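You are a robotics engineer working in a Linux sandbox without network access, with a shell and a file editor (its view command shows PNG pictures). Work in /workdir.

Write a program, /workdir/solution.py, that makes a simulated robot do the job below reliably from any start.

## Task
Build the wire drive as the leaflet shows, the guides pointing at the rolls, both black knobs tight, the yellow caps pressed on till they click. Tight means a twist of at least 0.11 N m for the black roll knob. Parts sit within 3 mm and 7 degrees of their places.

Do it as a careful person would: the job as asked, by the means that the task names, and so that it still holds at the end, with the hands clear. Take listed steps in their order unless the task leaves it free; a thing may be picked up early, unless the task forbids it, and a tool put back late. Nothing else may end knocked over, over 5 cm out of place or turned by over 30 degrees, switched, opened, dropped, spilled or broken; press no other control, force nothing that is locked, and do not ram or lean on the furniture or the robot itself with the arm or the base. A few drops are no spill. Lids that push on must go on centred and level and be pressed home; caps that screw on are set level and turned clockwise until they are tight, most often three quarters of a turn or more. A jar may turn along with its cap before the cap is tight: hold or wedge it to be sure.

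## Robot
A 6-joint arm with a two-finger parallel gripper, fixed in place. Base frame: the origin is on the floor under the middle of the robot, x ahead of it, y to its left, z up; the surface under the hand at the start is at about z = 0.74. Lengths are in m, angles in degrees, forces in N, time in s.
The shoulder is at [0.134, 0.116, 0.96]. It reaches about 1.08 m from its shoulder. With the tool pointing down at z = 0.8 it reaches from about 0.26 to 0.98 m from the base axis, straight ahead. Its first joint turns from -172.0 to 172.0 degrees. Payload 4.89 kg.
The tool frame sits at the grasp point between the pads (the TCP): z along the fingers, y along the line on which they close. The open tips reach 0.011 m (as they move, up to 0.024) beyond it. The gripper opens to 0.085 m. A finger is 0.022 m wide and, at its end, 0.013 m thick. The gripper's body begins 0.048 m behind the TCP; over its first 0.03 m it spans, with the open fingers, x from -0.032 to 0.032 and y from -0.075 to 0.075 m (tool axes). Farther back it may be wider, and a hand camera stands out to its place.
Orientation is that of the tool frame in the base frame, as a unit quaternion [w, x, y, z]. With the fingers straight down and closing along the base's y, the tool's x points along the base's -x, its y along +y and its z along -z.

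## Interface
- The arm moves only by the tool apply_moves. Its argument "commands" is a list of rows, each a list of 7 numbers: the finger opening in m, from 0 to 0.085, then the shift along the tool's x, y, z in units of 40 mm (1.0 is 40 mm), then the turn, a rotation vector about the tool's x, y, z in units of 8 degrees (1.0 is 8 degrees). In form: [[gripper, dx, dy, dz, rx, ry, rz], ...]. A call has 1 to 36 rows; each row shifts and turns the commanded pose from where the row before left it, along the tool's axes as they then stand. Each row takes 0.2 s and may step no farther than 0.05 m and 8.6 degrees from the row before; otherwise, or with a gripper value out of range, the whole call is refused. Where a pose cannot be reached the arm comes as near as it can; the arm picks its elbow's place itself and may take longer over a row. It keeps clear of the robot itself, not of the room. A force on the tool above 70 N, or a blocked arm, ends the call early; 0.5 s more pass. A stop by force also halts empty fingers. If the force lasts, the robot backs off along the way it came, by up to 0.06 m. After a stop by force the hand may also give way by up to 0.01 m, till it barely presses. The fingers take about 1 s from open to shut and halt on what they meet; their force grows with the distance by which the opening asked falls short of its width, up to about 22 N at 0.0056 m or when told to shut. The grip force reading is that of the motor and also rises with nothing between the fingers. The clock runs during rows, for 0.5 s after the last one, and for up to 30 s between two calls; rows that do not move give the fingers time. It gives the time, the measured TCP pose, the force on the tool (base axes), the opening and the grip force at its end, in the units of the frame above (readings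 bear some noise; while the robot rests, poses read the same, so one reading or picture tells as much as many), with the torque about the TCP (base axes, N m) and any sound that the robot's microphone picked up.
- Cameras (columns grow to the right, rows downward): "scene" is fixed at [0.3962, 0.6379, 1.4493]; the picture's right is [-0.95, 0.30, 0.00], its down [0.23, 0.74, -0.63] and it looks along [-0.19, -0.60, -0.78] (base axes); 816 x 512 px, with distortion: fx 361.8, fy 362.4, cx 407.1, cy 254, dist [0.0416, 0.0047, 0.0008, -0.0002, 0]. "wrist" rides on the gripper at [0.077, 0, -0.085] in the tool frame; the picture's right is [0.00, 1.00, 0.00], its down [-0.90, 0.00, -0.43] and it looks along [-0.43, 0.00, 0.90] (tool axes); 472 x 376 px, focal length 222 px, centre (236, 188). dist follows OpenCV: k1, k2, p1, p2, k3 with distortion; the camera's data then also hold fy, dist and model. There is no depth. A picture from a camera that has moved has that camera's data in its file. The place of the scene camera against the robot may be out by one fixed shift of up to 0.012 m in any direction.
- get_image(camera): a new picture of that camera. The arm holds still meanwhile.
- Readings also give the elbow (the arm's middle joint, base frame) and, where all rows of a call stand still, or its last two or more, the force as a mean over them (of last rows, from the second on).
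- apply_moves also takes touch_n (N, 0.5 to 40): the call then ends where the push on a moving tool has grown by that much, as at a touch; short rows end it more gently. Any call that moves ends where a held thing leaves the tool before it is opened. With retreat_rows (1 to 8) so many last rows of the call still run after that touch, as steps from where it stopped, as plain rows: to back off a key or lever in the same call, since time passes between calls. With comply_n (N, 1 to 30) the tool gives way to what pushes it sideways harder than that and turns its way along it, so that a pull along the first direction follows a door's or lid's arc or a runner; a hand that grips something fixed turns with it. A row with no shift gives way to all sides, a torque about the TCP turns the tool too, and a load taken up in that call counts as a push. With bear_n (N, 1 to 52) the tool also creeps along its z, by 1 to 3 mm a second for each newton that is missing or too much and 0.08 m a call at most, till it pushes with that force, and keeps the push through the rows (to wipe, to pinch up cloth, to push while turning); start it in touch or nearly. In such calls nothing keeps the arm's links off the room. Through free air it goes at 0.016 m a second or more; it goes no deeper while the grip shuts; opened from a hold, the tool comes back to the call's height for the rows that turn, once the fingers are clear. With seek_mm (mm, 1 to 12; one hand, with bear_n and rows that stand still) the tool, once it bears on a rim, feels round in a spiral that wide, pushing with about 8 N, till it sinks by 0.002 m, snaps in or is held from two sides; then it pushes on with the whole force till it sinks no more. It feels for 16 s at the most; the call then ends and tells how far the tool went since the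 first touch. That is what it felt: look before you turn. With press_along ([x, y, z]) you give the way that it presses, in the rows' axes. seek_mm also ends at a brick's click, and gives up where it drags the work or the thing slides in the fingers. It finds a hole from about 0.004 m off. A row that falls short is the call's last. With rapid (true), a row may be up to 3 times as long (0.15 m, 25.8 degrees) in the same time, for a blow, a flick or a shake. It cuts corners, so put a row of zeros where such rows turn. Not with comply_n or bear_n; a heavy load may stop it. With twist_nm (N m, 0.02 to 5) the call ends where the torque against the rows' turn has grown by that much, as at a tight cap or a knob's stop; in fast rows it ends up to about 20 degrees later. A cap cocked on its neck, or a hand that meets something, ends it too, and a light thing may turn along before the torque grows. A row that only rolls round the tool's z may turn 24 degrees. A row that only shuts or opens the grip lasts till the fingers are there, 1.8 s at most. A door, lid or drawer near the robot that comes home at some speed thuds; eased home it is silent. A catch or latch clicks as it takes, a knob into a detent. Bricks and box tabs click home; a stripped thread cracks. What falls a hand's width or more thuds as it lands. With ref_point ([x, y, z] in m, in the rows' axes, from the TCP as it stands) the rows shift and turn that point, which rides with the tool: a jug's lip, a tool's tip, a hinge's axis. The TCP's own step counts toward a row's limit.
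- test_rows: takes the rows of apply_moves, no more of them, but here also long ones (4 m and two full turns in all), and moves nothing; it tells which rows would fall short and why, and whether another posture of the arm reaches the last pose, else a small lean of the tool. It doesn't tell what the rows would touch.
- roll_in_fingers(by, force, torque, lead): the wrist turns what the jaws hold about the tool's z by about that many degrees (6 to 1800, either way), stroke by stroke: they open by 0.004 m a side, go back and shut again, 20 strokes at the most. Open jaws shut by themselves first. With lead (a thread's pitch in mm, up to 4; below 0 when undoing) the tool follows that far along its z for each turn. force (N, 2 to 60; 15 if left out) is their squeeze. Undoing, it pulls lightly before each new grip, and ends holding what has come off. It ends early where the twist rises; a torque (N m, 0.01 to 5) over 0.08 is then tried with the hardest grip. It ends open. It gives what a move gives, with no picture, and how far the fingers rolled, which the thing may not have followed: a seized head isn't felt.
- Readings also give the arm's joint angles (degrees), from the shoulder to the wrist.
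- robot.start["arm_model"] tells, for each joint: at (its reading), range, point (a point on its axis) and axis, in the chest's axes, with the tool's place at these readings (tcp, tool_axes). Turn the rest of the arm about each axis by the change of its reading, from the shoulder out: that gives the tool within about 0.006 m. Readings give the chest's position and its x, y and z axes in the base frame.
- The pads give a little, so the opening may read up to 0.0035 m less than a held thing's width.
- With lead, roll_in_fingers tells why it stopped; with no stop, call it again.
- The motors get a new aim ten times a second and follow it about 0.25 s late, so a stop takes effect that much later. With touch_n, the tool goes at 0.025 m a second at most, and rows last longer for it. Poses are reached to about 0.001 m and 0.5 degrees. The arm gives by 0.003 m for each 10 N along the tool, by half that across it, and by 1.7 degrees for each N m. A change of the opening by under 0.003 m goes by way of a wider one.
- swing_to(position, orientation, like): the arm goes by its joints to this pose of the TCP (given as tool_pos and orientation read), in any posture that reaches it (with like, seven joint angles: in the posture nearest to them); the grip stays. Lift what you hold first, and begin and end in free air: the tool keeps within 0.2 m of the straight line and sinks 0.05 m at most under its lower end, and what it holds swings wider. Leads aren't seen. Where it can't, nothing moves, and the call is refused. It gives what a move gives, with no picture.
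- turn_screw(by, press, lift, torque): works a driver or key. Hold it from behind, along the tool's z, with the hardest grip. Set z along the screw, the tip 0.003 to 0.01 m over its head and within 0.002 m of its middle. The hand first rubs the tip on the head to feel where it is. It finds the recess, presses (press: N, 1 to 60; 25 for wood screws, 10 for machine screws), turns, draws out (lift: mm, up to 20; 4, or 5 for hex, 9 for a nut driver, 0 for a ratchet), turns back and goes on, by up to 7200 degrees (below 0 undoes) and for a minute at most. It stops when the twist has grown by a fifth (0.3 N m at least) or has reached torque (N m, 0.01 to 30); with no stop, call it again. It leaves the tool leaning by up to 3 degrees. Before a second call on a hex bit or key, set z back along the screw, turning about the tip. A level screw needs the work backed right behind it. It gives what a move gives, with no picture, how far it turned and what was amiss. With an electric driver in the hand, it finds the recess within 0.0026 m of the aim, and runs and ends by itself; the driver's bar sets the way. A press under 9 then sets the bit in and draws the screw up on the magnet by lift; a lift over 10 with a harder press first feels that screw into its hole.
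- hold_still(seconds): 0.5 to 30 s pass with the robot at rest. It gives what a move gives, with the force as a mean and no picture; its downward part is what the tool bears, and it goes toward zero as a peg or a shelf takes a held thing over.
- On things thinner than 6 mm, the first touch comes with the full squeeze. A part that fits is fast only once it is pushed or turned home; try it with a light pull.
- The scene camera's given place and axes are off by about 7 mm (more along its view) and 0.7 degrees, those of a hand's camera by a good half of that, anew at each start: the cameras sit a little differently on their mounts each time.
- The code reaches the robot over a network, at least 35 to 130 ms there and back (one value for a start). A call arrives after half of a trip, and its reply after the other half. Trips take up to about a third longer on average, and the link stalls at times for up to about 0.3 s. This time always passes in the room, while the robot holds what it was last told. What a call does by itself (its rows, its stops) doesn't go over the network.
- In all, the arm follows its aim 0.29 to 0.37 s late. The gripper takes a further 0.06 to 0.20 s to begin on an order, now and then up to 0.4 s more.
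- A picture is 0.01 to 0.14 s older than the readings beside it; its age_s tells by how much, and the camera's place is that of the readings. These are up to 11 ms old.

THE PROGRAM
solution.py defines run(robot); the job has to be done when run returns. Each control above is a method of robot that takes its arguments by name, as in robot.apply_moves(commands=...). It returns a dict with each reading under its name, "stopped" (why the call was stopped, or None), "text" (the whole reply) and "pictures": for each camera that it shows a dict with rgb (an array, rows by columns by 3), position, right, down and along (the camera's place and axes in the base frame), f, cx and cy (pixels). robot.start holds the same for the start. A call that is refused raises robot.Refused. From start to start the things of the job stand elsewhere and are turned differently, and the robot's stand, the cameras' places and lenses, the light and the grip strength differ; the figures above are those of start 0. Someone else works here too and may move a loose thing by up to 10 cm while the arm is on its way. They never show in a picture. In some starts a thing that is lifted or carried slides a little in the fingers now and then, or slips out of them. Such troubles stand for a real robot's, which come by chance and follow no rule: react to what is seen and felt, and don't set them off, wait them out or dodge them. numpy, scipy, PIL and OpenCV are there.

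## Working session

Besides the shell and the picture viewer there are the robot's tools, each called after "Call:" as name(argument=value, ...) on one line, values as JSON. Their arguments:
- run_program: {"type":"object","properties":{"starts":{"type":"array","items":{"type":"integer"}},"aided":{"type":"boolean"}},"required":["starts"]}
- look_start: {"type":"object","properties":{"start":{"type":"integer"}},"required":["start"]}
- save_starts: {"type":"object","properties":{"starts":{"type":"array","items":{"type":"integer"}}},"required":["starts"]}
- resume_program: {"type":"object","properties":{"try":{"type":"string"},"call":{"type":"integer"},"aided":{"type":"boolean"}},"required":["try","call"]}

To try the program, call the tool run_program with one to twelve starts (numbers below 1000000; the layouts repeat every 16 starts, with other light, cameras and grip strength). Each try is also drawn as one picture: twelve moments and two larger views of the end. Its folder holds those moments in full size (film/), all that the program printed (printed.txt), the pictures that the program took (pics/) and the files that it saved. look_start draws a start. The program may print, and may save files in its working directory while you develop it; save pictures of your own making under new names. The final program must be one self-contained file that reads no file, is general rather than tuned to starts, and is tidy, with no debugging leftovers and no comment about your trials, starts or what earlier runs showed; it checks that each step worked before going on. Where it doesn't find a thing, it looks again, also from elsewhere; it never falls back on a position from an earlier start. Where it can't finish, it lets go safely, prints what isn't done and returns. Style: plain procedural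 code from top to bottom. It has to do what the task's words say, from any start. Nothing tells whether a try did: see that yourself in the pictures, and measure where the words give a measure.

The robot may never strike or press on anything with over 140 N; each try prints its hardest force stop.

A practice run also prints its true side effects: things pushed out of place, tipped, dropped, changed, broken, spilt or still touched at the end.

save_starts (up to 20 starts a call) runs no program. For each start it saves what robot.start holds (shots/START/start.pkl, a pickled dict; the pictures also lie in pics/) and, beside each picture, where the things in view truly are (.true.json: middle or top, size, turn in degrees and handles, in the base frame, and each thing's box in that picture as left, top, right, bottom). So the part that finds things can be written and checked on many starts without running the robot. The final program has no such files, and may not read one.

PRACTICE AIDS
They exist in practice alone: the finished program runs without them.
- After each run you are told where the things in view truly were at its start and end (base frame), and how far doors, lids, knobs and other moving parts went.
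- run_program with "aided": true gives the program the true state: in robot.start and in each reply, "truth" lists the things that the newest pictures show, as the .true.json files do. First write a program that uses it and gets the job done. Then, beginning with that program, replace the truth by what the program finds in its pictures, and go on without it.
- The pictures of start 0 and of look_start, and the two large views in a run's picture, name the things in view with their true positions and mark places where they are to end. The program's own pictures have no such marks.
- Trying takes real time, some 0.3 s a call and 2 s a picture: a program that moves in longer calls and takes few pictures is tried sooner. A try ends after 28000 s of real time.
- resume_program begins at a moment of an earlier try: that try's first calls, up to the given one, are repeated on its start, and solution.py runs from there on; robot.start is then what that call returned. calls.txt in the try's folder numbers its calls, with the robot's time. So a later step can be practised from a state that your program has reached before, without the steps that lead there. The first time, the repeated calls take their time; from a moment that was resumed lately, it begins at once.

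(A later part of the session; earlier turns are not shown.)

```bash
cd /workdir && cat src/50_parts.py src/55_anyhow.py
```

```text
# ---------------------------------------------------------------- finding the parts

# Each material's shades: their share, then the means and spreads of their three tones, all in hundredths.
SHADES = {
    "wood": [(88, -2, 0, 0, 10, 2, 3), (3, 15, -4, 3, 15, 3, 4), (9, -30, 1, -1, 20, 3, 4)],
    "steel": [(10, -50, 2, -1, 18, 5, 6), (20, -21, -5, 8, 18, 4, 4), (50, 24, -9, 14, 22, 4, 5), (20, 50, 0, 1, 20, 3, 4)],
    "black": [(24, -114, 0, 2, 45, 5, 8), (76, -78, -8, 14, 32, 4, 5)],
    "brass": [(28, -91, 20, -62, 25, 6, 18), (31, -58, 11, -43, 20, 5, 13), (21, -17, 4, -35, 22, 4, 12),
              (20, 16, -4, -15, 22, 5, 13)],
    "blue": [(100, -32, -45, 60, 28, 12, 14)],
    "red": [(23, -94, 76, -2, 28, 20, 8), (77, -28, 62, 9, 16, 18, 5)],
    "green": [(49, -60, -76, -33, 35, 17, 8), (51, -18, -56, -20, 14, 12, 6)],
    "orange": [(32, -44, 45, -47, 30, 8, 13), (68, -12, 29, -29, 17, 11, 11)],
    "yellow": [(28, -55, 8, -76, 22, 4, 19), (39, 0, -1, -43, 16, 4, 17), (33, 1, 3, -69, 14, 3, 13)],
}
# The ways that each part can lie: the turn (degrees about x and y) from upright, and the range of yaws that differ.
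RESTS = {
    "block": [(0, 0, 180), (0, 90, 360), (90, 0, 360)],
    "pinion": [(0, 0, 1), (0, 180, 1), (0, 90, 360), (0, 120, 360)],
    "gear": [(0, 0, 1), (0, 180, 1), (0, 90, 360), (0, 142, 360)],
    "roll": [(0, 0, 1), (0, 90, 180)],
    "knob": [(0, 0, 1), (0, 90, 180)],
    "cap": [(0, 0, 1), (0, 90, 180)],
    "red arm": [(0, 0, 360), (180, 0, 360), (-90, 0, 360)],
    "green arm": [(0, 0, 360), (180, 0, 360), (-90, 0, 360)],
    "blue guide": [(0, 0, 360)], "brass guide": [(0, 0, 360)], "tensioner": [(0, 0, 360)],
    "dog hole": [(0, 0, 1)],
}
BORDER = 120


def tones_of(picture):
    """Each pixel's brightness, redness and blueness against those of the wood round about.
    A channel that is burnt out is given the value that it would have on wood."""
    rgb = cv2.GaussianBlur(picture.rgb, (0, 0), 0.6)
    logs, burnt = np.log(rgb + 10), rgb > 247
    tones = logs @ TONES
    wood = (np.abs(tones - picture.wood) < [0.7, 0.1, 0.14]).all(2) & ~picture.covered & ~burnt.any(2)
    usual = np.median(np.vstack([tones[wood][::7], picture.wood]), axis=0).astype(np.float32)
    tint = np.float32([usual[1], 0, usual[2]])
    tones = np.where(burnt, (logs - tint).max(2, keepdims=True) + tint, logs) @ TONES
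    for leeway in ([0.7, 0.07, 0.1], [0.4, 0.05, 0.07]):
        wood = (np.abs(tones - usual) < leeway).all(2) & ~picture.covered
        sums = np.dstack([tones * wood[..., None], wood]).astype(np.float32)
        overall = sums.mean((0, 1)) + np.float32([*picture.wood, 1]) / 1000
        sums = cv2.blur(cv2.blur(sums, (61, 61)), (61, 61)) + 0.01 * overall
        usual = sums[..., :3] / sums[..., 3:]
    return tones - usual


def edge_field(image, faint):
    """Each pixel's edge as a complex number: the strength (0 to 1) at twice the angle of its normal."""
    slope = (cv2.Sobel(image, cv2.CV_32F, 1, 0) + 1j * cv2.Sobel(image, cv2.CV_32F, 0, 1)).reshape(*image.shape[:2], -1)
    return (slope ** 2).sum(2) / ((np.abs(slope) ** 2).sum(2) + faint ** 2)


def evidence_in(picture):
    """Padded maps of how much more (up to 1) or less (down to -1) each pixel looks like a material than like wood,
    of the edges, and of what is seen."""
    tones, likelihoods = 100 * tones_of(picture), {}
    for material, shades in SHADES.items():
        likelihoods[material] = sum(
            shade[0] / shade[4:].prod() * (1 + (tones - shade[1:4]) ** 2 @ shade[4:] ** -2 / 12) ** -7.5
            for shade in np.float32(shades))
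    floor = 0.05 * sum(likelihoods.values()) + 1e-8
    wood = likelihoods.pop("wood") + floor
    maps = {material: np.log((likelihood + floor) / wood) / 3 for material, likelihood in likelihoods.items()}
    maps["any"] = np.max(list(maps.values()), axis=0)
    maps["steel"] = np.maximum(maps["steel"], -0.35)  # it mirrors the wood
    edges = edge_field(cv2.GaussianBlur(picture.rgb, (0, 0), 0.6), 90)
    maps.update(across=edges.real, aslant=edges.imag, seen=1)
    return {key: np.pad(np.float32(value * ~picture.covered), BORDER) for key, value in maps.items()}


def cover(picture, things):
    """Marks the pixels that these things take up."""
    for thing in things:
        picture.covered |= silhouette(picture, inv(picture.camera) @ thing.frame, thing.shape.solids, 2)


def pixel_grid(picture):
    return np.moveaxis(np.indices(picture.covered.shape)[::-1], 0, -1)


def at_height(picture, pixels, height):
    """The points at this height that pixels show."""
    flat = (pixels - picture.centre) / picture.focal
    rays = flat @ picture.camera[:3, :2].T + picture.camera[:3, 2]
    return picture.camera[:3, 3] + rays * (height - picture.camera[2, 3]) / np.minimum(rays[..., 2:], -0.05)


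def stencil(picture, shape, frame):
    """A small map of which material shows where, counted from 1, and the place of its corner in the padded maps."""
    pixels = project(picture, inv(picture.camera) @ frame, shape.corners) + BORDER
    corner = np.floor(pixels.min(0)).astype(int) - 5
    labels = np.zeros(np.minimum(np.ceil(pixels.max(0)).astype(int) - corner + 6, 400)[::-1], np.uint8)
    pieces = np.split(pixels - corner, shape.splits)
    toward = picture.camera[:3, 3] - frame[:3, 3]
    for k in np.argsort(carry(frame, shape.middles) @ (toward / norm(toward) + 2 * UP)):
        paint(labels, pieces[k], shape.materials.index(shape.materials[k]) + 1)
    return labels, corner


def match(picture, evidence, name, frame, reach):
    """Shifts a part over the bench by up to reach pixels, to where its colours and edges fit best, and rates it."""
    shape = SHAPES[name]
    part = SimpleNamespace(name=name, shape=shape, frame=frame, score=-np.inf, seen=0, fill=0, clutter=1)
    labels, corner = stencil(picture, shape, frame)
    (x0, y0), (x1, y1) = corner - reach, corner + labels.shape[::-1] + reach
    if min(x0, y0) < 0 or y1 > evidence["seen"].shape[0] or x1 > evidence["seen"].shape[1]:
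        return part
    middle = carry(inv(picture.camera), middle_of(part))
    edges = edge_field(labels, 0.1) * 0.0018 * picture.focal / middle[2]
    wanted = {material: labels == shape.materials.index(material) + 1 for material in shape.materials if material != "hole"}
    wanted.update(across=edges.real, aslant=edges.imag)
    scores = cv2.matchTemplate(np.dstack([evidence[key][y0:y1, x0:x1] for key in wanted]),
                               np.dstack(list(wanted.values())).astype(np.float32), cv2.TM_CCORR)
    _, part.score, _, (x, y) = cv2.minMaxLoc(scores)
    window = np.s_[y0 + y:y0 + y + labels.shape[0], x0 + x:x0 + x + labels.shape[1]]
    inside, seen = np.uint8(labels > 0), evidence["seen"][window]
    rim = cv2.dilate(inside, disc(5)) - cv2.dilate(inside, disc(2))
    part.seen = (seen * inside).sum() / inside.sum()
    part.fill = part.score / ((seen * (inside + np.abs(edges))).sum() + 1)
    part.clutter = (rim * (evidence["any"][window] > 0.4)).sum() / ((seen * rim).sum() + 1)
    pixel = project(picture, np.eye(4), middle[None])[0] + [x - reach, y - reach]
    part.frame = nudge(*at_height(picture, pixel, middle_of(part)[2]) - middle_of(part)) @ frame
    return part


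def middle_of(part):
    return carry(part.frame, part.shape.middle)


def lying(name, rest, yaw, point):
    """The frame of a part that lies in this way with its middle over a point."""
    frame = nudge(rz=yaw) @ nudge(rx=rest[0] * DEG, ry=rest[1] * DEG)
    corners = carry(frame, SHAPES[name].corners)
    return nudge(*point - [*(corners.max(0) + corners.min(0))[:2] / 2, corners[:, 2].min()]) @ frame


def sharpen(picture, part):
    """Refines a resting part's place by its edges."""
    first = part.frame

    def frame_for(x):
        return nudge(*first[:3, 3] + [x[0], x[1], 0], rz=x[2]) @ pose(first[:3, :3], 0)

    x, part.support = fit_edges(part.shape, [picture], lambda _, x: inv(picture.camera) @ frame_for(x),
                                [0.002, 0.002, 0.1])
    part.frame = frame_for(x)


def best_lying(job, picture, evidence, name, rest, centre, reach):
    """The best match of a part that lies in this way round a pixel, over all yaws."""
    def trial(yaw):
        frame = lying(name, rest, yaw * DEG, at_height(picture, centre, job.bench))
        pixels = project(picture, inv(picture.camera) @ frame, SHAPES[name].corners)
        wanted, now = at_height(picture, np.array([centre, (pixels.min(0) + pixels.max(0)) / 2]), job.bench + 0.009)
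        return match(picture, evidence, name, nudge(*wanted - now) @ frame, reach)

    def retrial(part, turn):
        middle = middle_of(part)
        return match(picture, evidence, name, nudge(*middle, rz=turn * DEG) @ nudge(*-middle) @ part.frame, 4)

    trials = sorted(map(trial, range(0, rest[2], 20)), key=lambda part: -part.score)[:2]
    trials = [retrial(part, turn) for part in trials for turn in ((0, -7, 7) if rest[2] > 1 else (0,))]
    best = max(trials, key=lambda part: part.score)
    best.upright = rest[:2] == (0, 0)
    return best


def identify(job, picture, evidence, blob):
    """The part that best explains a blob of pixels. Parts stand upright, unless one of their kind was lost."""
    rows, columns = np.nonzero(blob)
    centre = np.array([columns.min() + columns.max(), rows.min() + rows.max()]) / 2
    middle = at_height(picture, centre, job.bench + 0.009)
    scale = picture.focal / carry(inv(picture.camera), middle)[2]
    within = {key: value[rows + BORDER, columns + BORDER] for key, value in evidence.items()}
    found = []
    for name, rests in RESTS.items():
        size, likeness = np.ptp(SHAPES[name].corners, axis=0) * scale, within[SHAPES[name].materials[0]]
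        share = ((likeness > 0.4) & (likeness > within["any"] - 0.25)).sum() / size[:2].prod()
        if (0.06 < share or name == "roll") and 0.25 < len(rows) / size[:2].prod() < 9:
            reach = int(np.clip(abs(max(np.ptp(rows), np.ptp(columns)) - size.max()) / 2, 0.005 * scale, 36)) + 2
            found += [best_lying(job, picture, evidence, name, rest, centre, reach)
                      for rest in (rests if name in job.lost else rests[:1])]
    return max(found, key=lambda part: part.score * (1 if part.upright else 0.92), default=None)


def in_work_area(job, points):
    """Which points lie on the bench round the drive, short of the leaflet that stands behind it."""
    u, v, _ = np.moveaxis(carry(inv(job.drive), points), -1, 0)
    return (np.abs(u) < 0.68) & (-0.22 < v) & (v < np.where(np.abs(u) < 0.25, 0.335, 0.39))


def find_parts(job, picture, near=None, radius=np.inf):
    """The parts that the picture shows on the bench, or on so much of it."""
    cover(picture, fixtures(job))
    evidence, inner = evidence_in(picture), np.s_[BORDER:-BORDER, BORDER:-BORDER]
    foreign = (evidence["any"] > 0.4) | (np.hypot(evidence["across"], evidence["aslant"]) > 0.5)
    foreign = cv2.morphologyEx(np.uint8(foreign), cv2.MORPH_CLOSE, disc(3))[inner]
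    points = at_height(picture, pixel_grid(picture), job.bench + 0.009)
    grain = carry(inv(picture.camera), points)[..., 2] / picture.focal
    thickness = cv2.distanceTransform(foreign, cv2.DIST_L2, 3) * grain
    foreign[cv2.distanceTransform(np.uint8(thickness < 0.036), cv2.DIST_L2, 3) * grain < 0.042] = 0
    untried = in_work_area(job, points) & (grain < 0.0023)
    if near is not None:
        untried &= norm(points - near, axis=2) < radius
    parts = []
    while (seeds := thickness * foreign * untried).max() > 0.0052:
        seed = np.unravel_index(seeds.argmax(), seeds.shape)
        span = norm(points - points[seed], axis=2)
        blobs = cv2.connectedComponents(foreign * (span < 0.075))[1]
        part = identify(job, picture, evidence, blobs == blobs[seed])
        new = part and all(norm(middle_of(part) - middle_of(other)) > 0.012 for other in parts)
        if new and part.fill > 0.2 and part.clutter < 0.35 and in_work_area(job, middle_of(part)):
            sharpen(picture, part)
            part.grain = grain[seed]
            parts.append(part)
            foreign[silhouette(picture, inv(picture.camera) @ part.frame, part.shape.solids, 4)] = 0
            untried &= span > 0.008
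        else:
            untried &= (span > 0.04) | (blobs != blobs[seed])
    return parts


# ---------------------------------------------------------------- finding a part that has fallen and lies anyhow

CELL = 0.002


def backdrop(picture, things):
    """Notes in the picture how far off these things are at each pixel, and returns the material that shows there."""
    rays = np.dstack([(pixel_grid(picture) - picture.centre) / picture.focal, np.ones(picture.covered.shape)])
    picture.depth, stuff = np.full(picture.covered.shape, np.inf), np.full(picture.covered.shape, "wood", object)
    for thing in things:
        frame = inv(picture.camera) @ thing.frame
        for material, solid, planes in zip(thing.shape.materials, thing.shape.solids, thing.shape.planes):
            area, faces = silhouette(picture, frame, [solid]), planes @ inv(frame)
            faces, depth = faces[faces[:, 3] > 0], np.full(area.shape, np.inf)
            depth[area] = (faces[:, 3] / np.maximum(-rays[area] @ faces[:, :3].T, 1e-6)).max(1, initial=0)
            stuff[depth < picture.depth] = material
            picture.depth = np.minimum(picture.depth, depth)
    return stuff


def novelty(job, old, new):
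    """How far each pixel differs from an old picture of the bare drive: 1, or 0.3 where a shadow may be the cause."""
    points = at_height(new, pixel_grid(new), job.drive[2, 3] + 0.01)
    before = sample(old.rgb, project(old, inv(old.given @ job.mount), points.reshape(-1, 3)).reshape(*points.shape[:2], 2))
    before, now = (np.log(cv2.GaussianBlur(np.maximum(rgb, 0), (0, 0), 0.8) + 40) for rgb in (before, new.rgb))
    lighter, darker = (now - cv2.dilate(before, disc(1))).max(2), (cv2.erode(before, disc(1)) - now).max(2)
    tinted = norm((now - before) @ TONES[:, 1:], axis=2) > 0.06
    return np.where((lighter > 0.09) | (darker > 0.4) | tinted & (darker > 0), 1, 0.3 * (darker > 0.09))


def pixel_votes(job, picture, materials):
    """For each material, how far each pixel shows it where something else was to be expected (-1 to 1)."""
    evidence = {key: value[BORDER:-BORDER, BORDER:-BORDER] for key, value in evidence_in(picture).items()}
    like = {key: evidence[key] > np.maximum(evidence["any"] - 0.3, -0.4) for key in SHADES if key != "wood"}
    like.update(wood=evidence["any"] < 0.2, hole=True)
    backdrop(picture, fixtures(job)[:1])
    bare = picture.depth
    stuff = backdrop(picture, fixtures(job) + job.loose)
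    novel = 1.0 - np.any([(cv2.dilate(np.uint8(stuff == key), disc(1)) > 0) & like[key] for key in like], axis=0)
    if picture.before:
        novel = np.where(np.isfinite(bare) & (bare == picture.depth), novelty(job, picture.before, picture), novel)
    return np.array([np.where(like[key], 1.3 * novel - 0.3, novel - 1) for key in materials])


def room_votes(job, pictures, materials, room):
    """The mean of the votes for each material and each cell of the room, from the pictures that see the cell."""
    cells = CELL * np.indices(room.counts).reshape(3, -1).T
    votes, counts = np.zeros((len(materials), len(cells)), np.float32), np.zeros(len(cells))
    for picture in pictures:
        maps, frame = pixel_votes(job, picture, materials), inv(picture.camera) @ room.frame
        pixels = project(picture, frame, cells)
        seen = in_view(picture, pixels, carry(frame, cells)[:, 2])
        x, y = pixels[seen].round().astype(int).T
        counts += seen
        votes[:, seen] += maps[:, y, x]
    votes = np.where(counts > 0, votes / np.maximum(counts, 3), -1)
    return gaussian_filter(votes.reshape(-1, *room.counts), (0, 0.7, 0.7, 0.7))


@cache
def probes(name):
    """Points just under the skin of a part, from its middle, with their materials."""
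    shape, chance = SHAPES[name], np.random.default_rng(0)
    points = chance.uniform(shape.corners.min(0), shape.corners.max(0), (4000, 3))
    depths = np.array([-(points @ planes[:, :3].T + planes[:, 3]).max(1) for planes in shape.planes])
    solid = (depths.max(0) > 0.0007) & (depths.max(0) < 0.003)
    if name == "roll":
        solid &= norm(points[:, :2], axis=1) > 0.0105
    return points[solid][:150] - shape.middle, np.array(shape.materials)[depths.argmax(0)[solid][:150]]


def likely_poses(votes, materials, name):
    """Climbs from many random poses to those where the part gathers most votes. Returns distinct ones, best first."""
    (points, stuff), chance, count = probes(name), np.random.default_rng(0), 500
    layers, counts = [materials.index(material) for material in stuff], np.array(votes.shape[1:])
    blurred = gaussian_filter(votes[layers[::10]].mean(0), 2).ravel()
    middles = CELL * np.column_stack(np.unravel_index(chance.choice(np.argsort(-blurred)[:2500], count), counts))
    turns, scores = Rotation.random(count, chance).as_matrix(), np.full(count, -np.inf)
    for spread in np.geomspace(1, 0.06, 160):
        new_turns = Rotation.from_rotvec(chance.normal(0, 0.5 * spread, (count, 3))).as_matrix() @ turns
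        new_middles = middles + chance.normal(0, 0.005 * spread, (count, 3))
        cells = ((points @ new_turns.transpose(0, 2, 1) + new_middles[:, None]) / CELL).round().astype(int)
        x, y, z = np.clip(cells, 0, counts - 1).transpose(2, 0, 1)
        new_scores = np.where(((cells >= 0) & (cells < counts)).all(2), votes[layers, x, y, z], -1).mean(1)
        better = new_scores > scores
        turns[better], middles[better], scores[better] = new_turns[better], new_middles[better], new_scores[better]
    found = []
    for k in np.argsort(-scores):
        frame = pose(turns[k], middles[k]) @ nudge(*-SHAPES[name].middle)
        if len(found) < 10 and all(mismatch(name, frame, other) > 0.004 for _, other in found):
            found.append((scores[k], frame))
    return found


@cache
def symmetries(name):
    """The turns that leave a part looking as it did."""
    if name in RODS:
        return np.array([nudge(rx=turn * DEG) for turn in range(0, 360, 3)])
    turns = [nudge(rz=turn * DEG) for turn in range(0, 360, max(RESTS[name][0][2], 3))]
    return np.array(turns + [turned_over(name) @ turn for turn in turns if name == "roll"])


def turned_over(name):
    return nudge(z=2 * SHAPES[name].middle[2], rx=np.pi)


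def mismatch(name, a, b):
    """How far the points of a part lie apart in two poses, at the most."""
    points = skin(name)[::25]
    offsets = np.c_[points, np.ones(len(points))] @ (a @ symmetries(name) - b).transpose(0, 2, 1)
    return norm(offsets, axis=2).max(1).min()


def fit_pose(pictures, name, guess):
    """Refines a part's pose by its edges. Returns the support and the pose."""
    shape, x = SHAPES[name], None

    def frame_for(x):
        return guess @ nudge(*shape.middle) @ nudge(*x) @ nudge(*-shape.middle)

    for _ in range(2):
        x, support = fit_edges(shape, pictures, lambda picture, x: inv(picture.camera) @ frame_for(x),
                               3 * [0.001] + 3 * [0.06], first=x)
    return support, frame_for(x)


def hole_on_top(pictures, name, frame):
    """Whether the ends of a knob or cap show that its hole is where this frame has its top."""
    turns, proof = np.arange(12) * np.pi / 6, 0
    for picture, (height, side) in product(pictures, ((2 * SHAPES[name].middle[2], 1), (0, -1))):
        end = inv(picture.camera) @ frame @ nudge(z=height)
        facing = side * inv(end)[2, 3] / norm(end[:3, 3])
        points = np.vstack([radius * np.c_[np.cos(turns), np.sin(turns), 0 * turns] for radius in (0.0012, 0.0058)])
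        pixels = project(picture, end, points)
        if facing > 0.3 and in_view(picture, pixels, carry(end, points)[:, 2]).all():
            core, ring = np.median(sample(picture.rgb, pixels.reshape(2, -1, 2)).mean(2), axis=1) + 5
            proof += side * facing * np.clip(np.log(ring / core) - 0.15, -0.15, 0.15)
    return proof > 0


def fallen_part(job, pictures, name, room, hint=None):
    """The part of this kind that the pictures show in a room of cells, resting on something, if there is one."""
    materials, found = sorted(set(probes(name)[1])), []
    guesses = [(score, room.frame @ frame) for score, frame in
               likely_poses(room_votes(job, pictures, materials, room), materials, name)]
    for score, guess in guesses + ([(guesses[0][0], hint)] if hint is not None else []):
        support, frame = fit_pose(pictures, name, guess)
        points = carry(frame, skin(name)[::3])
        if abs(gap(points, fixtures(job) + job.loose, points[:, 2].min() - job.bench)) < 0.004:
            found.append((support + 0.5 * score, support, score, frame))
    _, support, score, frame = max(found, key=lambda each: each[0], default=(0, 0, 0, np.eye(4)))
    job.dbg = support, score, frame
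    if support < 0.2 or support + score < 0.6:
        return None
    if name in PROUD and hole_on_top(pictures, name, frame):
        frame = frame @ turned_over(name)
    frame = max(frame @ symmetries(name), key=lambda frame: frame[2, 2])
    part = SimpleNamespace(name=name, shape=SHAPES[name], frame=frame, support=support, seen=1, fill=0.6, grain=0.001)
    flat = nudge(*middle_of(part)[:2], job.bench - part.shape.corners[:, 2].min(), rz=yaw_of(frame))
    flat = flat @ nudge(*-part.shape.middle[:2])
    part.upright = mismatch(name, frame, flat) < 0.003
    part.frame = flat if part.upright else frame
    return part


def view_drive(job):
    """Pictures of the drive from the places where it was first measured."""
    job.grip, pictures = OPEN, []
    for old in job.views:
        travel(job, old.tool)
        pictures.append(snap(job))
        pictures[-1].before = old
    return pictures


def search_drive(job, name):
    room = SimpleNamespace(frame=job.drive @ nudge(-0.134, -0.072, -0.006), counts=(135, 106, 38))
    return fallen_part(job, view_drive(job), name, room)
```

```bash
cd /workdir && cat src/60_plan.py src/70_pick.py
```

```text
# ---------------------------------------------------------------- choosing a grip

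ANY_WAY = tuple(range(0, 360, 10))
# The grips to fit a part with: the fingertips' place on it (mm), its width there, and the tool's headings against it.
GRIPS = {
    "block": [((0, 0, 12), 13.8, (0, 180)), ((0, 0, 12), 16, (90, 270))],
    "pinion": [((0, 0, 11.5), 16, ANY_WAY)],
    "gear": [((0, 0, 10.5), 18, ANY_WAY)],
    "roll": [((0, 0, 2), 36.6, ANY_WAY)],
    "blue guide": [((-25.5, 0, -5), 14, (180,))],
    "brass guide": [((-25.5, 0, -5), 14, (180,))],
    "knob": [((0, 0, 9.5), 25, ANY_WAY)],
    "red arm": [((-46, -5.65, 2.5), 14.5, (180,))],
    "green arm": [((46, -5.65, 2.5), 14.5, (0,))],
    "tensioner": [((-26.5, 0, -5), 14.6, (180,))],
    "cap": [((0, 0, 3), 16, ANY_WAY)],
}
TILTS = np.array([0, 15, -15, 30, -30, 38, -42, -52]) * DEG
HOVER = 0.045


@cache
def hand_points(width, opening):
    """Points that fill the room taken by the hand while it shuts from the opening to the width."""
    tip, sides = tip_depth(width), []
    for back in np.arange(0, 0.073, 0.004):
        wide = np.interp(back, [0.017, 0.02, 0.033, 0.036], [0.011, 0.014, 0.014, 0.0205])
        thick = np.interp(back, [0.017, 0.048], [0.013, 0.034])
        sides.append(lattice(np.linspace(-wide, wide, 6), np.linspace(width / 2, opening / 2 + thick, 6), tip - back))
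    sides.append(lattice(np.linspace(-0.032, 0.032, 7), np.linspace(0, opening / 2 + 0.034, 7), [-0.048, -0.063]))
    sides.append(lattice(np.linspace(-0.06, 0.042, 9), np.linspace(0, 0.06, 6), [-0.078, -0.1, -0.13, -0.16]))
    sides.append(lattice(np.linspace(0.055, 0.097, 5), [0, 0.008, 0.016], [-0.076, -0.1, -0.12]))
    points = np.vstack(sides)
    return np.vstack([points, points * [1, -1, 1]])


@cache
def skin(name):
    """Points a millimetre apart along the edges of a part."""
    return np.vstack([np.linspace(a, b, int(norm(b - a) / 0.001) + 2) for a, b in SHAPES[name].ends])


def gap(points, things, enough):
    """The least distance of the points from things with a shape and a frame; below 0 where they sink in."""
    for thing in things:
        local = carry(inv(thing.frame), points)
        low, high = thing.shape.corners.min(0), thing.shape.corners.max(0)
        local = local[((local > low - enough) & (local < high + enough)).all(1)]
        for planes in thing.shape.planes if len(local) else []:
            enough = min(enough, (local @ planes[:, :3].T + planes[:, 3]).max(1).min())
    return enough


def fixtures(job):
    return [SimpleNamespace(shape=shape, frame=job.drive) for shape in (DRIVE, STAND)] + job.fitted


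def surroundings(job, part):
    return fixtures(job) + [other for other in job.loose if other is not part and apart(other.frame, part.frame) < 0.22]


def hidden_share(job, part, eye):
    """How much of the part the drive hides from this eye."""
    points, frame = carry(part.frame, skin(part.name)[::40]), inv(job.drive)
    return np.logical_or(*[behind(shape, carry(frame, points), carry(frame, eye)) for shape in (DRIVE, STAND)]).mean()


def fitting_grips(part):
    for tips, width, turns in GRIPS[part.name] if part.upright else []:
        for turn in turns:
            tool = tool_pose(carry(part.frame, np.array(tips) / 1000), yaw_of(part.frame) + turn * DEG)
            yield SimpleNamespace(tool=tool @ nudge(z=-tip_depth(width / 1000)), width=width / 1000, cost=0, final=True)


def pinch(points, tips):
    """Where pads with their tips in this pose meet the points on either side, and how ill they would hold them."""
    x, y, z = carry(inv(tips), points).T
    touched, surely = (np.abs(x) < 0.0125) & (z < 0.001), (np.abs(x) < 0.0085) & (z < -0.002)
    if not surely.any():
        return None
    low, high = y[touched].min(), y[touched].max()
    contacts = surely & (y < low + 0.0004), surely & (y > high - 0.0004)
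    if not (contacts[0].any() and contacts[1].any() and 0.009 < high - low < 0.066):
        return None
    left, right = (points[contact] @ np.column_stack([np.cross(tips[:3, 1], UP), UP]) for contact in contacts)
    askew = np.maximum(left.min(0) - right.max(0), right.min(0) - left.max(0)).max()
    slight = min(np.ptp(left[:, 0]), np.ptp(right[:, 0])) < 0.0019 or high - low < 0.012
    at_edge = max(3 * max(0.006 + z[contact].min(), 0) + max(abs(x[contact].mean()) - 0.005, 0) for contact in contacts)
    return (low, high, 3 * max(askew - 0.0005, 0) + 0.02 * slight + at_edge) if askew < 0.008 else None


def standing(part, hold, width):
    """The tool's pose that stands a part so held on the origin, as nearly upright as the hand's tilt allows.
    Also returns how far the part then still leans, and how far it hangs over the fingertips' lowest point."""
    tilt = np.clip(wrap(np.pi - np.arctan2(-hold[0, 2], hold[2, 2])), TILTS.min(), TILTS.max())
    tool = tool_pose([0, 0, 0], 0, tilt)
    corners = carry(tool @ hold, part.shape.corners)
    lowest = min(corners[:, 2].min(), -tip_depth(width) * np.cos(tilt) - 0.011 * abs(np.sin(tilt)))
    lean = np.arccos(np.clip((tool @ hold)[2, 2], -1, 1))
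    return nudge(*-corners.mean(0)[:2], -lowest) @ tool, lean, corners[:, 2].min() - lowest


def fetching_grips(part, tilt):
    """All grips at this tilt that hold the part well enough to stand it on a better place."""
    points, middle = carry(part.frame, skin(part.name)), middle_of(part)
    heights = np.arange(points[:, 2].min() + 0.002, points[:, 2].max() - 0.003, 0.0025) + 0.011 * abs(np.sin(tilt))
    for heading in yaw_of(part.frame) + np.array(ANY_WAY) * DEG:
        ahead = np.array([np.cos(heading), np.sin(heading), 0])
        reach = int(np.abs((points - middle) @ ahead).max() / 0.004) + 1
        for along, height in product(np.arange(-reach, reach + 1) * 0.004, heights):
            tips = tool_pose((middle + along * ahead) * [1, 1, 0] + height * UP, heading, tilt)
            if found := pinch(points, tips):
                low, high, flaw = found
                width, pads = round(high - low, 3), tips @ nudge(y=(low + high) / 2, z=-0.006)
                tool = pads @ nudge(z=0.006 - tip_depth(width))
                _, lean, hang = standing(part, inv(tool) @ part.frame, width)
                cost = flaw + 0.12 * norm(pads[:3, 3] - middle) + 0.04 * width + 0.008 * abs(tilt) + 0.03 * lean + hang
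                yield SimpleNamespace(tool=tool, width=width, cost=cost, final=False)


def rate_grip(job, part, grip, margin):
    """How good a grip is with the fingers open by this margin a side: by the hand's room and the camera's view."""
    hover = grip.tool @ nudge(z=-HOVER)
    if not (reachable(grip.tool) and reachable(hover, 0.004)):
        return -np.inf
    hand = hand_points(grip.width, grip.width + 2 * margin)
    points = carry(grip.tool, hand)
    if points[:, 2].min() < job.bench + 0.001:
        return -np.inf
    way_in = [carry(hover, hand[::3]) + rise * UP for rise in (0, 0.025, 0.05)]
    room = gap(np.vstack([points] + way_in), surroundings(job, part), 0.01)
    if room < 0.002 - 0.0004 * job.setbacks:
        return -np.inf
    backward = carry(inv(job.drive), points)[:, 1] - 0.4 * (points[:, 2] - job.bench)
    beyond = backward.max() - max(carry(inv(job.drive) @ part.frame, part.shape.corners)[:, 1].max(), 0.2)
    hidden = hidden_share(job, part, carry(hover, MOUNT[:3, 3]))
    return room + margin - 0.25 * max(beyond, 0) - 0.005 * hidden


def best_grip(job, part, grips, best=None):
    """The best of these grips and the best so far. Those that need less turning are tried first."""
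    grips = list(grips)
    for grip in grips:
        grip.cost += 0.001 * abs(wrap(heading_of(grip.tool) - heading_of(job.aim)))
        grip.cost += 0.01 * sum(norm(grip.tool - failed) < 0.3 and apart(grip.tool, failed) < 0.01 for failed in job.failed)
    margins = (0.007, 0.0035, 0.002) if job.setbacks > 1 else (0.007, 0.0035)
    for grip, margin in product(sorted(grips, key=lambda grip: grip.cost), margins):
        if best is None or best.merit < 0.01 + margin - grip.cost - 0.001:
            merit = rate_grip(job, part, grip, margin) - grip.cost
            if merit > (best.merit if best else 0 if grip.final else -np.inf):
                best = SimpleNamespace(**vars(grip), merit=merit, opening=grip.width + 2 * margin)
    return best


def choose_grip(job, part):
    """The best grip to fit the part with or, failing that, to fetch it with."""
    best = best_grip(job, part, fitting_grips(part))
    for tilt in TILTS:
        if best is None or not best.final and best.merit < 0.013 - 0.008 * abs(tilt):
            best = best_grip(job, part, fetching_grips(part, tilt), best)
    if best is None:
        raise RuntimeError(f"the {part.name} lies where it can't be gripped")
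    return best


def way_out(job, part):
    """The shift after which the gripped part can go straight up: back along the fingers, and aside if need be."""
    points = np.vstack([carry(part.frame, skin(part.name)[::9]), carry(job.at, hand_points(part.width, part.width)[::3])])
    things, back = surroundings(job, part), -0.022 * job.at[:3, 2]
    if middle_of(part)[2] > job.drive[2, 3]:
        return 0.035 * UP
    best = -np.inf, back
    for distance, turn in [(0, 0), *product((0.012, 0.024, 0.04), np.arange(8) * np.pi / 4)]:
        shift = back + distance * np.array([np.cos(turn), np.sin(turn), 0])
        steps = [shift * share for share in (0.3, 0.6)] + [shift + rise * UP for rise in np.arange(0, 0.07, 0.008)]
        room = gap(np.vstack([points + step for step in steps]), things, 0.005)
        if room > best[0]:
            best = room, shift
        if room == 0.005:
            break
    return best[1]


# ---------------------------------------------------------------- keeping track of the loose parts

# Views of the bench: the spot in the drive's frame, the heading against its y, and the distance, slant and tilt.
SURVEY = [(-0.39, 0.03, 0, 0.35, 8, 0), (-0.15, 0.03, 0, 0.35, 8, 0), (0.15, 0.03, 0, 0.35, 8, 0),
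          (0.39, 0.03, 0, 0.35, 8, 0), (0.33, 0.22, 0, 0.33, 12, 0), (0, 0.22, 0, 0.33, 5, -5), (-0.33, 0.22, 0, 0.33, 12, 0)]
SEARCH = [(-0.11, 0.03, -80, 0.28, 35, 15), (0, -0.06, 0, 0.26, 30, 10), (0.11, 0.03, 80, 0.28, 35, 15),
          (0.1, 0.16, 70, 0.26, 10, 0), (-0.1, 0.16, -70, 0.26, 10, 0)]
SEARCH += [(u * side, v, 25 * side, 0.26, 15, 0) for v, side in ((-0.04, 1), (0.14, -1), (0.3, 1))
           for u in (-0.55, -0.35, -0.15, 0.15, 0.35, 0.55)]


def quality(job, part):
    """How far a sighting is trusted. Places where the fingers have found nothing count for less."""
    misses = sum(norm(middle_of(part) - point) < 0.015 for point in job.misses)
    return part.seen ** 2 * part.support * min(part.fill, 0.6) / np.sqrt(part.grain) * 0.3 ** misses


def take_note(job, picture, near=None, radius=np.inf):
    """Brings the list of loose parts up to date with a picture. Returns the parts that it adds."""
    found = [part for part in find_parts(job, picture, near, radius) if part.name != "dog hole" and part.seen > 0.4
             and part.fill > 0.25 and part.support > (0.22 if part.fill > 0.45 else 0.28) and part.clutter < 0.25]
    kept = []
    for old in job.loose:
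        pixels = project(picture, inv(picture.camera) @ old.frame, skin(old.name)[::40])
        plain = near is not None and norm(middle_of(old) - near) < radius - 0.01 and in_view(picture, pixels).mean() > 0.9
        rivals = [new for new in found if norm(middle_of(new) - middle_of(old)) < 0.028]
        if not plain and all(0.8 * quality(job, old) > quality(job, new) for new in rivals):
            kept.append(old)
            found = [new for new in found if all(new is not rival for rival in rivals)]
    job.loose = kept + found
    return found


def forget(job, part):
    job.loose = [other for other in job.loose if other is not part]


def survey(job, u, v, turn, distance, slant, tilt):
    job.grip = OPEN
    spot = carry(job.drive, [u, v, -DRIVE_HEIGHT])
    take_note(job, look_at(job, spot, yaw_of(job.drive) + (90 + turn) * DEG, distance, slant * DEG, tilt * DEG))


def look_closely(job, part, turns, slants):
    """Takes a picture of a part from the first of these sides and slants where the drive doesn't hide it."""
    middle, views = middle_of(part), []
    for turn, slant in product(turns, slants):
        view = middle, swivel(middle) + turn * DEG, 0.18, slant * DEG, max(slant - 25, 0) * DEG
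        tool = view_pose(job, *view)
        hidden = hidden_share(job, part, carry(tool, MOUNT[:3, 3]))
        views.append((hidden + 0.0005 * abs(turn - turns[0]) + 0.003 * abs(slant - slants[0]) + (not reachable(tool)), view))
    job.grip = OPEN
    return look_at(job, *min(views, key=lambda each: each[0])[1])


def inspect(job, part):
    """Looks at a part from close by, and from all round if it may have fallen. Returns it as now seen, if it's there."""
    middle = middle_of(part)
    forget(job, part)
    found = take_note(job, look_closely(job, part, (0, -30, 30, -60, 60, -90, 90, -125, 125), (15, 30, 45)), middle, 0.125)
    seen = next((new for new in found if new.name == part.name and norm(middle_of(new) - middle) < 0.025), None)
    if part.name not in job.lost:
        return seen
    forget(job, seen)
    part = seen or part
    pictures = [look_closely(job, part, turn + np.array([0, -20, 20, -40, 40]), (38, 25, 12)) for turn in (-120, -40, 40, 120)]
    room = SimpleNamespace(frame=nudge(*middle_of(part)[:2] - 0.07, job.bench), counts=(71, 71, 32))
    part = fallen_part(job, pictures, part.name, room, part.frame)
    job.loose += [part] if part else []
    return part


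def locate(job, name):
    """A loose part of this kind, just seen from close by. Where none is known, the bench is searched."""
    views = SEARCH[:5] + SURVEY + SEARCH[5:]
    for _ in range(len(views) + 12):
        known = [part for part in job.loose if part.name == name and quality(job, part) > 0.15]
        if known:
            if part := inspect(job, max(known, key=lambda part: quality(job, part))):
                return part
        elif views:
            u, v, turn, *rest = views.pop(0)
            survey(job, u, v, turn + 30 * (job.setbacks % 3) * (-1) ** job.setbacks, *rest)
    job.lost.add(name)
    job.stray, job.misses = name, []
    raise RuntimeError(f"the {name} was not found")


# ---------------------------------------------------------------- picking up and putting down

def follow(job, part):
    """Tells from a new picture whether an upright part is still in its place on the bench, and refines that place."""
    if not part.upright or middle_of(part)[2] > job.drive[2, 3]:
        return True
    picture = snap(job)
    cover(picture, fixtures(job))
    now = match(picture, evidence_in(picture), part.name, part.frame, 8)
    if now.seen < 0.5:
        return True
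    sharpen(picture, now)
    if now.fill < 0.15 or now.support < 0.12:
        return False
    part.frame = now.frame
    return True


def holding(job):
    return job.held is not None and job.reply["opening"] > job.held.width - 0.005


def let_go(job, opening):
    """Opens the fingers and draws them back."""
    job.held = None
    set_grip(job, opening)
    move(job, drawn_in(job.aim @ nudge(z=-HOVER)), step=0.02, rest=2)


def grasp(job, part, grip):
    """Shuts the fingers on the part; part.hold is then its pose in the tool's frame."""
    hold = inv(grip.tool) @ part.frame
    job.grip = grip.opening
    travel(job, grip.tool @ nudge(z=-HOVER))
    if not follow(job, part):
        job.misses.append(middle_of(part))
        raise RuntimeError(f"the {part.name} is no longer where it was seen")
    tool = part.frame @ inv(hold)
    settle(job, tool @ nudge(z=-0.032), within=0.001)
    if move(job, tool, step=0.01, touch_n=8, rest=2):
        job.failed.append(grip.tool)
        let_go(job, grip.opening)
        raise RuntimeError(f"the fingers met something beside the {part.name}")
    set_grip(job, 0)
    part.width, miss = job.reply["opening"], (inv(job.at) @ tool)[:3, 3]
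    part.hold = nudge(miss[0], 0, miss[2]) @ hold
    if part.name == "block" and part.upright and (part.width > 0.015) != (grip.width > 0.015):
        part.hold = part.hold @ nudge(rz=np.pi / 2)
    measure_hold(job, part)
    as_planned = abs(part.width - grip.width) < (0.004 if grip.final else 0.009)
    if part.width < 0.008 or not as_planned and (grip.final or part.support < 0.3):
        job.failed.append(grip.tool)
        job.misses.append(middle_of(part))
        let_go(job, max(grip.opening, part.width + 0.006))
        raise RuntimeError(f"the fingers did not shut on the {part.name}")
    job.held = part
    forget(job, part)


def pick_up(job, part, grip):
    grasp(job, part, grip)
    if move(job, nudge(*way_out(job, part)) @ job.aim, step=0.015):
        raise RuntimeError(f"lifting the {part.name} was stopped")


def measure_hold(job, part):
    """Measures the part in the fingers. Returns how far it has slid between the pads, and how far it has turned."""
    pads = nudge(z=tip_depth(part.width) - 0.006)

    def hold_for(x):
        return pads @ nudge(*x[:3], ry=x[3]) @ inv(pads) @ part.hold

    x, part.support = fit_edges(part.shape, [snap(job)], lambda picture, x: inv(MOUNT @ job.mount) @ hold_for(x),
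                                [0.001, 0.0005, 0.0005, 0.02], reach=4)
    part.hold = hold_for(x)
    return norm(x[:3]), abs(x[3])


def free_place(job, part):
    """The tool's pose that stands the held part on a free spot, where it can be gripped for fitting."""
    width = round(part.width, 3)
    stance, lean, _ = standing(part, part.hold, width)
    part.upright = lean < 30 * DEG
    spots = carry(job.drive, lattice(np.r_[-0.44:-0.19:0.03, 0.2:0.45:0.03], np.r_[0:0.17:0.03], -DRIVE_HEIGHT))
    others = [middle_of(other) for other in job.loose] + [frame[:3, 3] for frame in job.failed + [job.drive]]
    room = np.minimum(norm((spots[:, None] - others)[..., :2], axis=2).min(1), 0.1)
    stretch = norm((spots - SHOULDER)[:, :2], axis=1)
    merits = room - 0.07 * norm(spots - job.at[:3, 3], axis=1) - 0.5 * np.maximum(np.abs(stretch - 0.6) - 0.18, 0)
    for spot, turn in product(spots[np.argsort(-merits)[:25]], (0, -45, 45, -90, 90, -135, 135)):
        tool = nudge(*spot, rz=swivel(spot) + turn * DEG) @ stance
        placed = SimpleNamespace(**{**vars(part), "frame": tool @ part.hold})
        if rate_grip(job, placed, SimpleNamespace(tool=nudge(z=0.003) @ tool, width=width), 0.006) > 0.013:
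            if not part.upright or best_grip(job, placed, fitting_grips(placed)):
                return tool
    raise RuntimeError(f"there is no free spot for the {part.name}")


def put_down(job, part):
    """Stands the held part on the bench. If it touches too soon, something may lie there, so a second spot is taken."""
    for _ in range(2):
        tool = free_place(job, part)
        travel(job, nudge(z=0.025) @ tool)
        move(job, nudge(z=-0.012) @ tool, step=0.005, touch_n=3)
        if not holding(job):
            raise RuntimeError(f"the {part.name} slipped out")
        if job.at[2, 3] < tool[2, 3] + 0.008:
            break
        job.failed.append(tool)
        job.lost.add(part.name)
    part.frame = job.at @ part.hold
    job.loose.append(part)
    let_go(job, part.width + 0.012)
```

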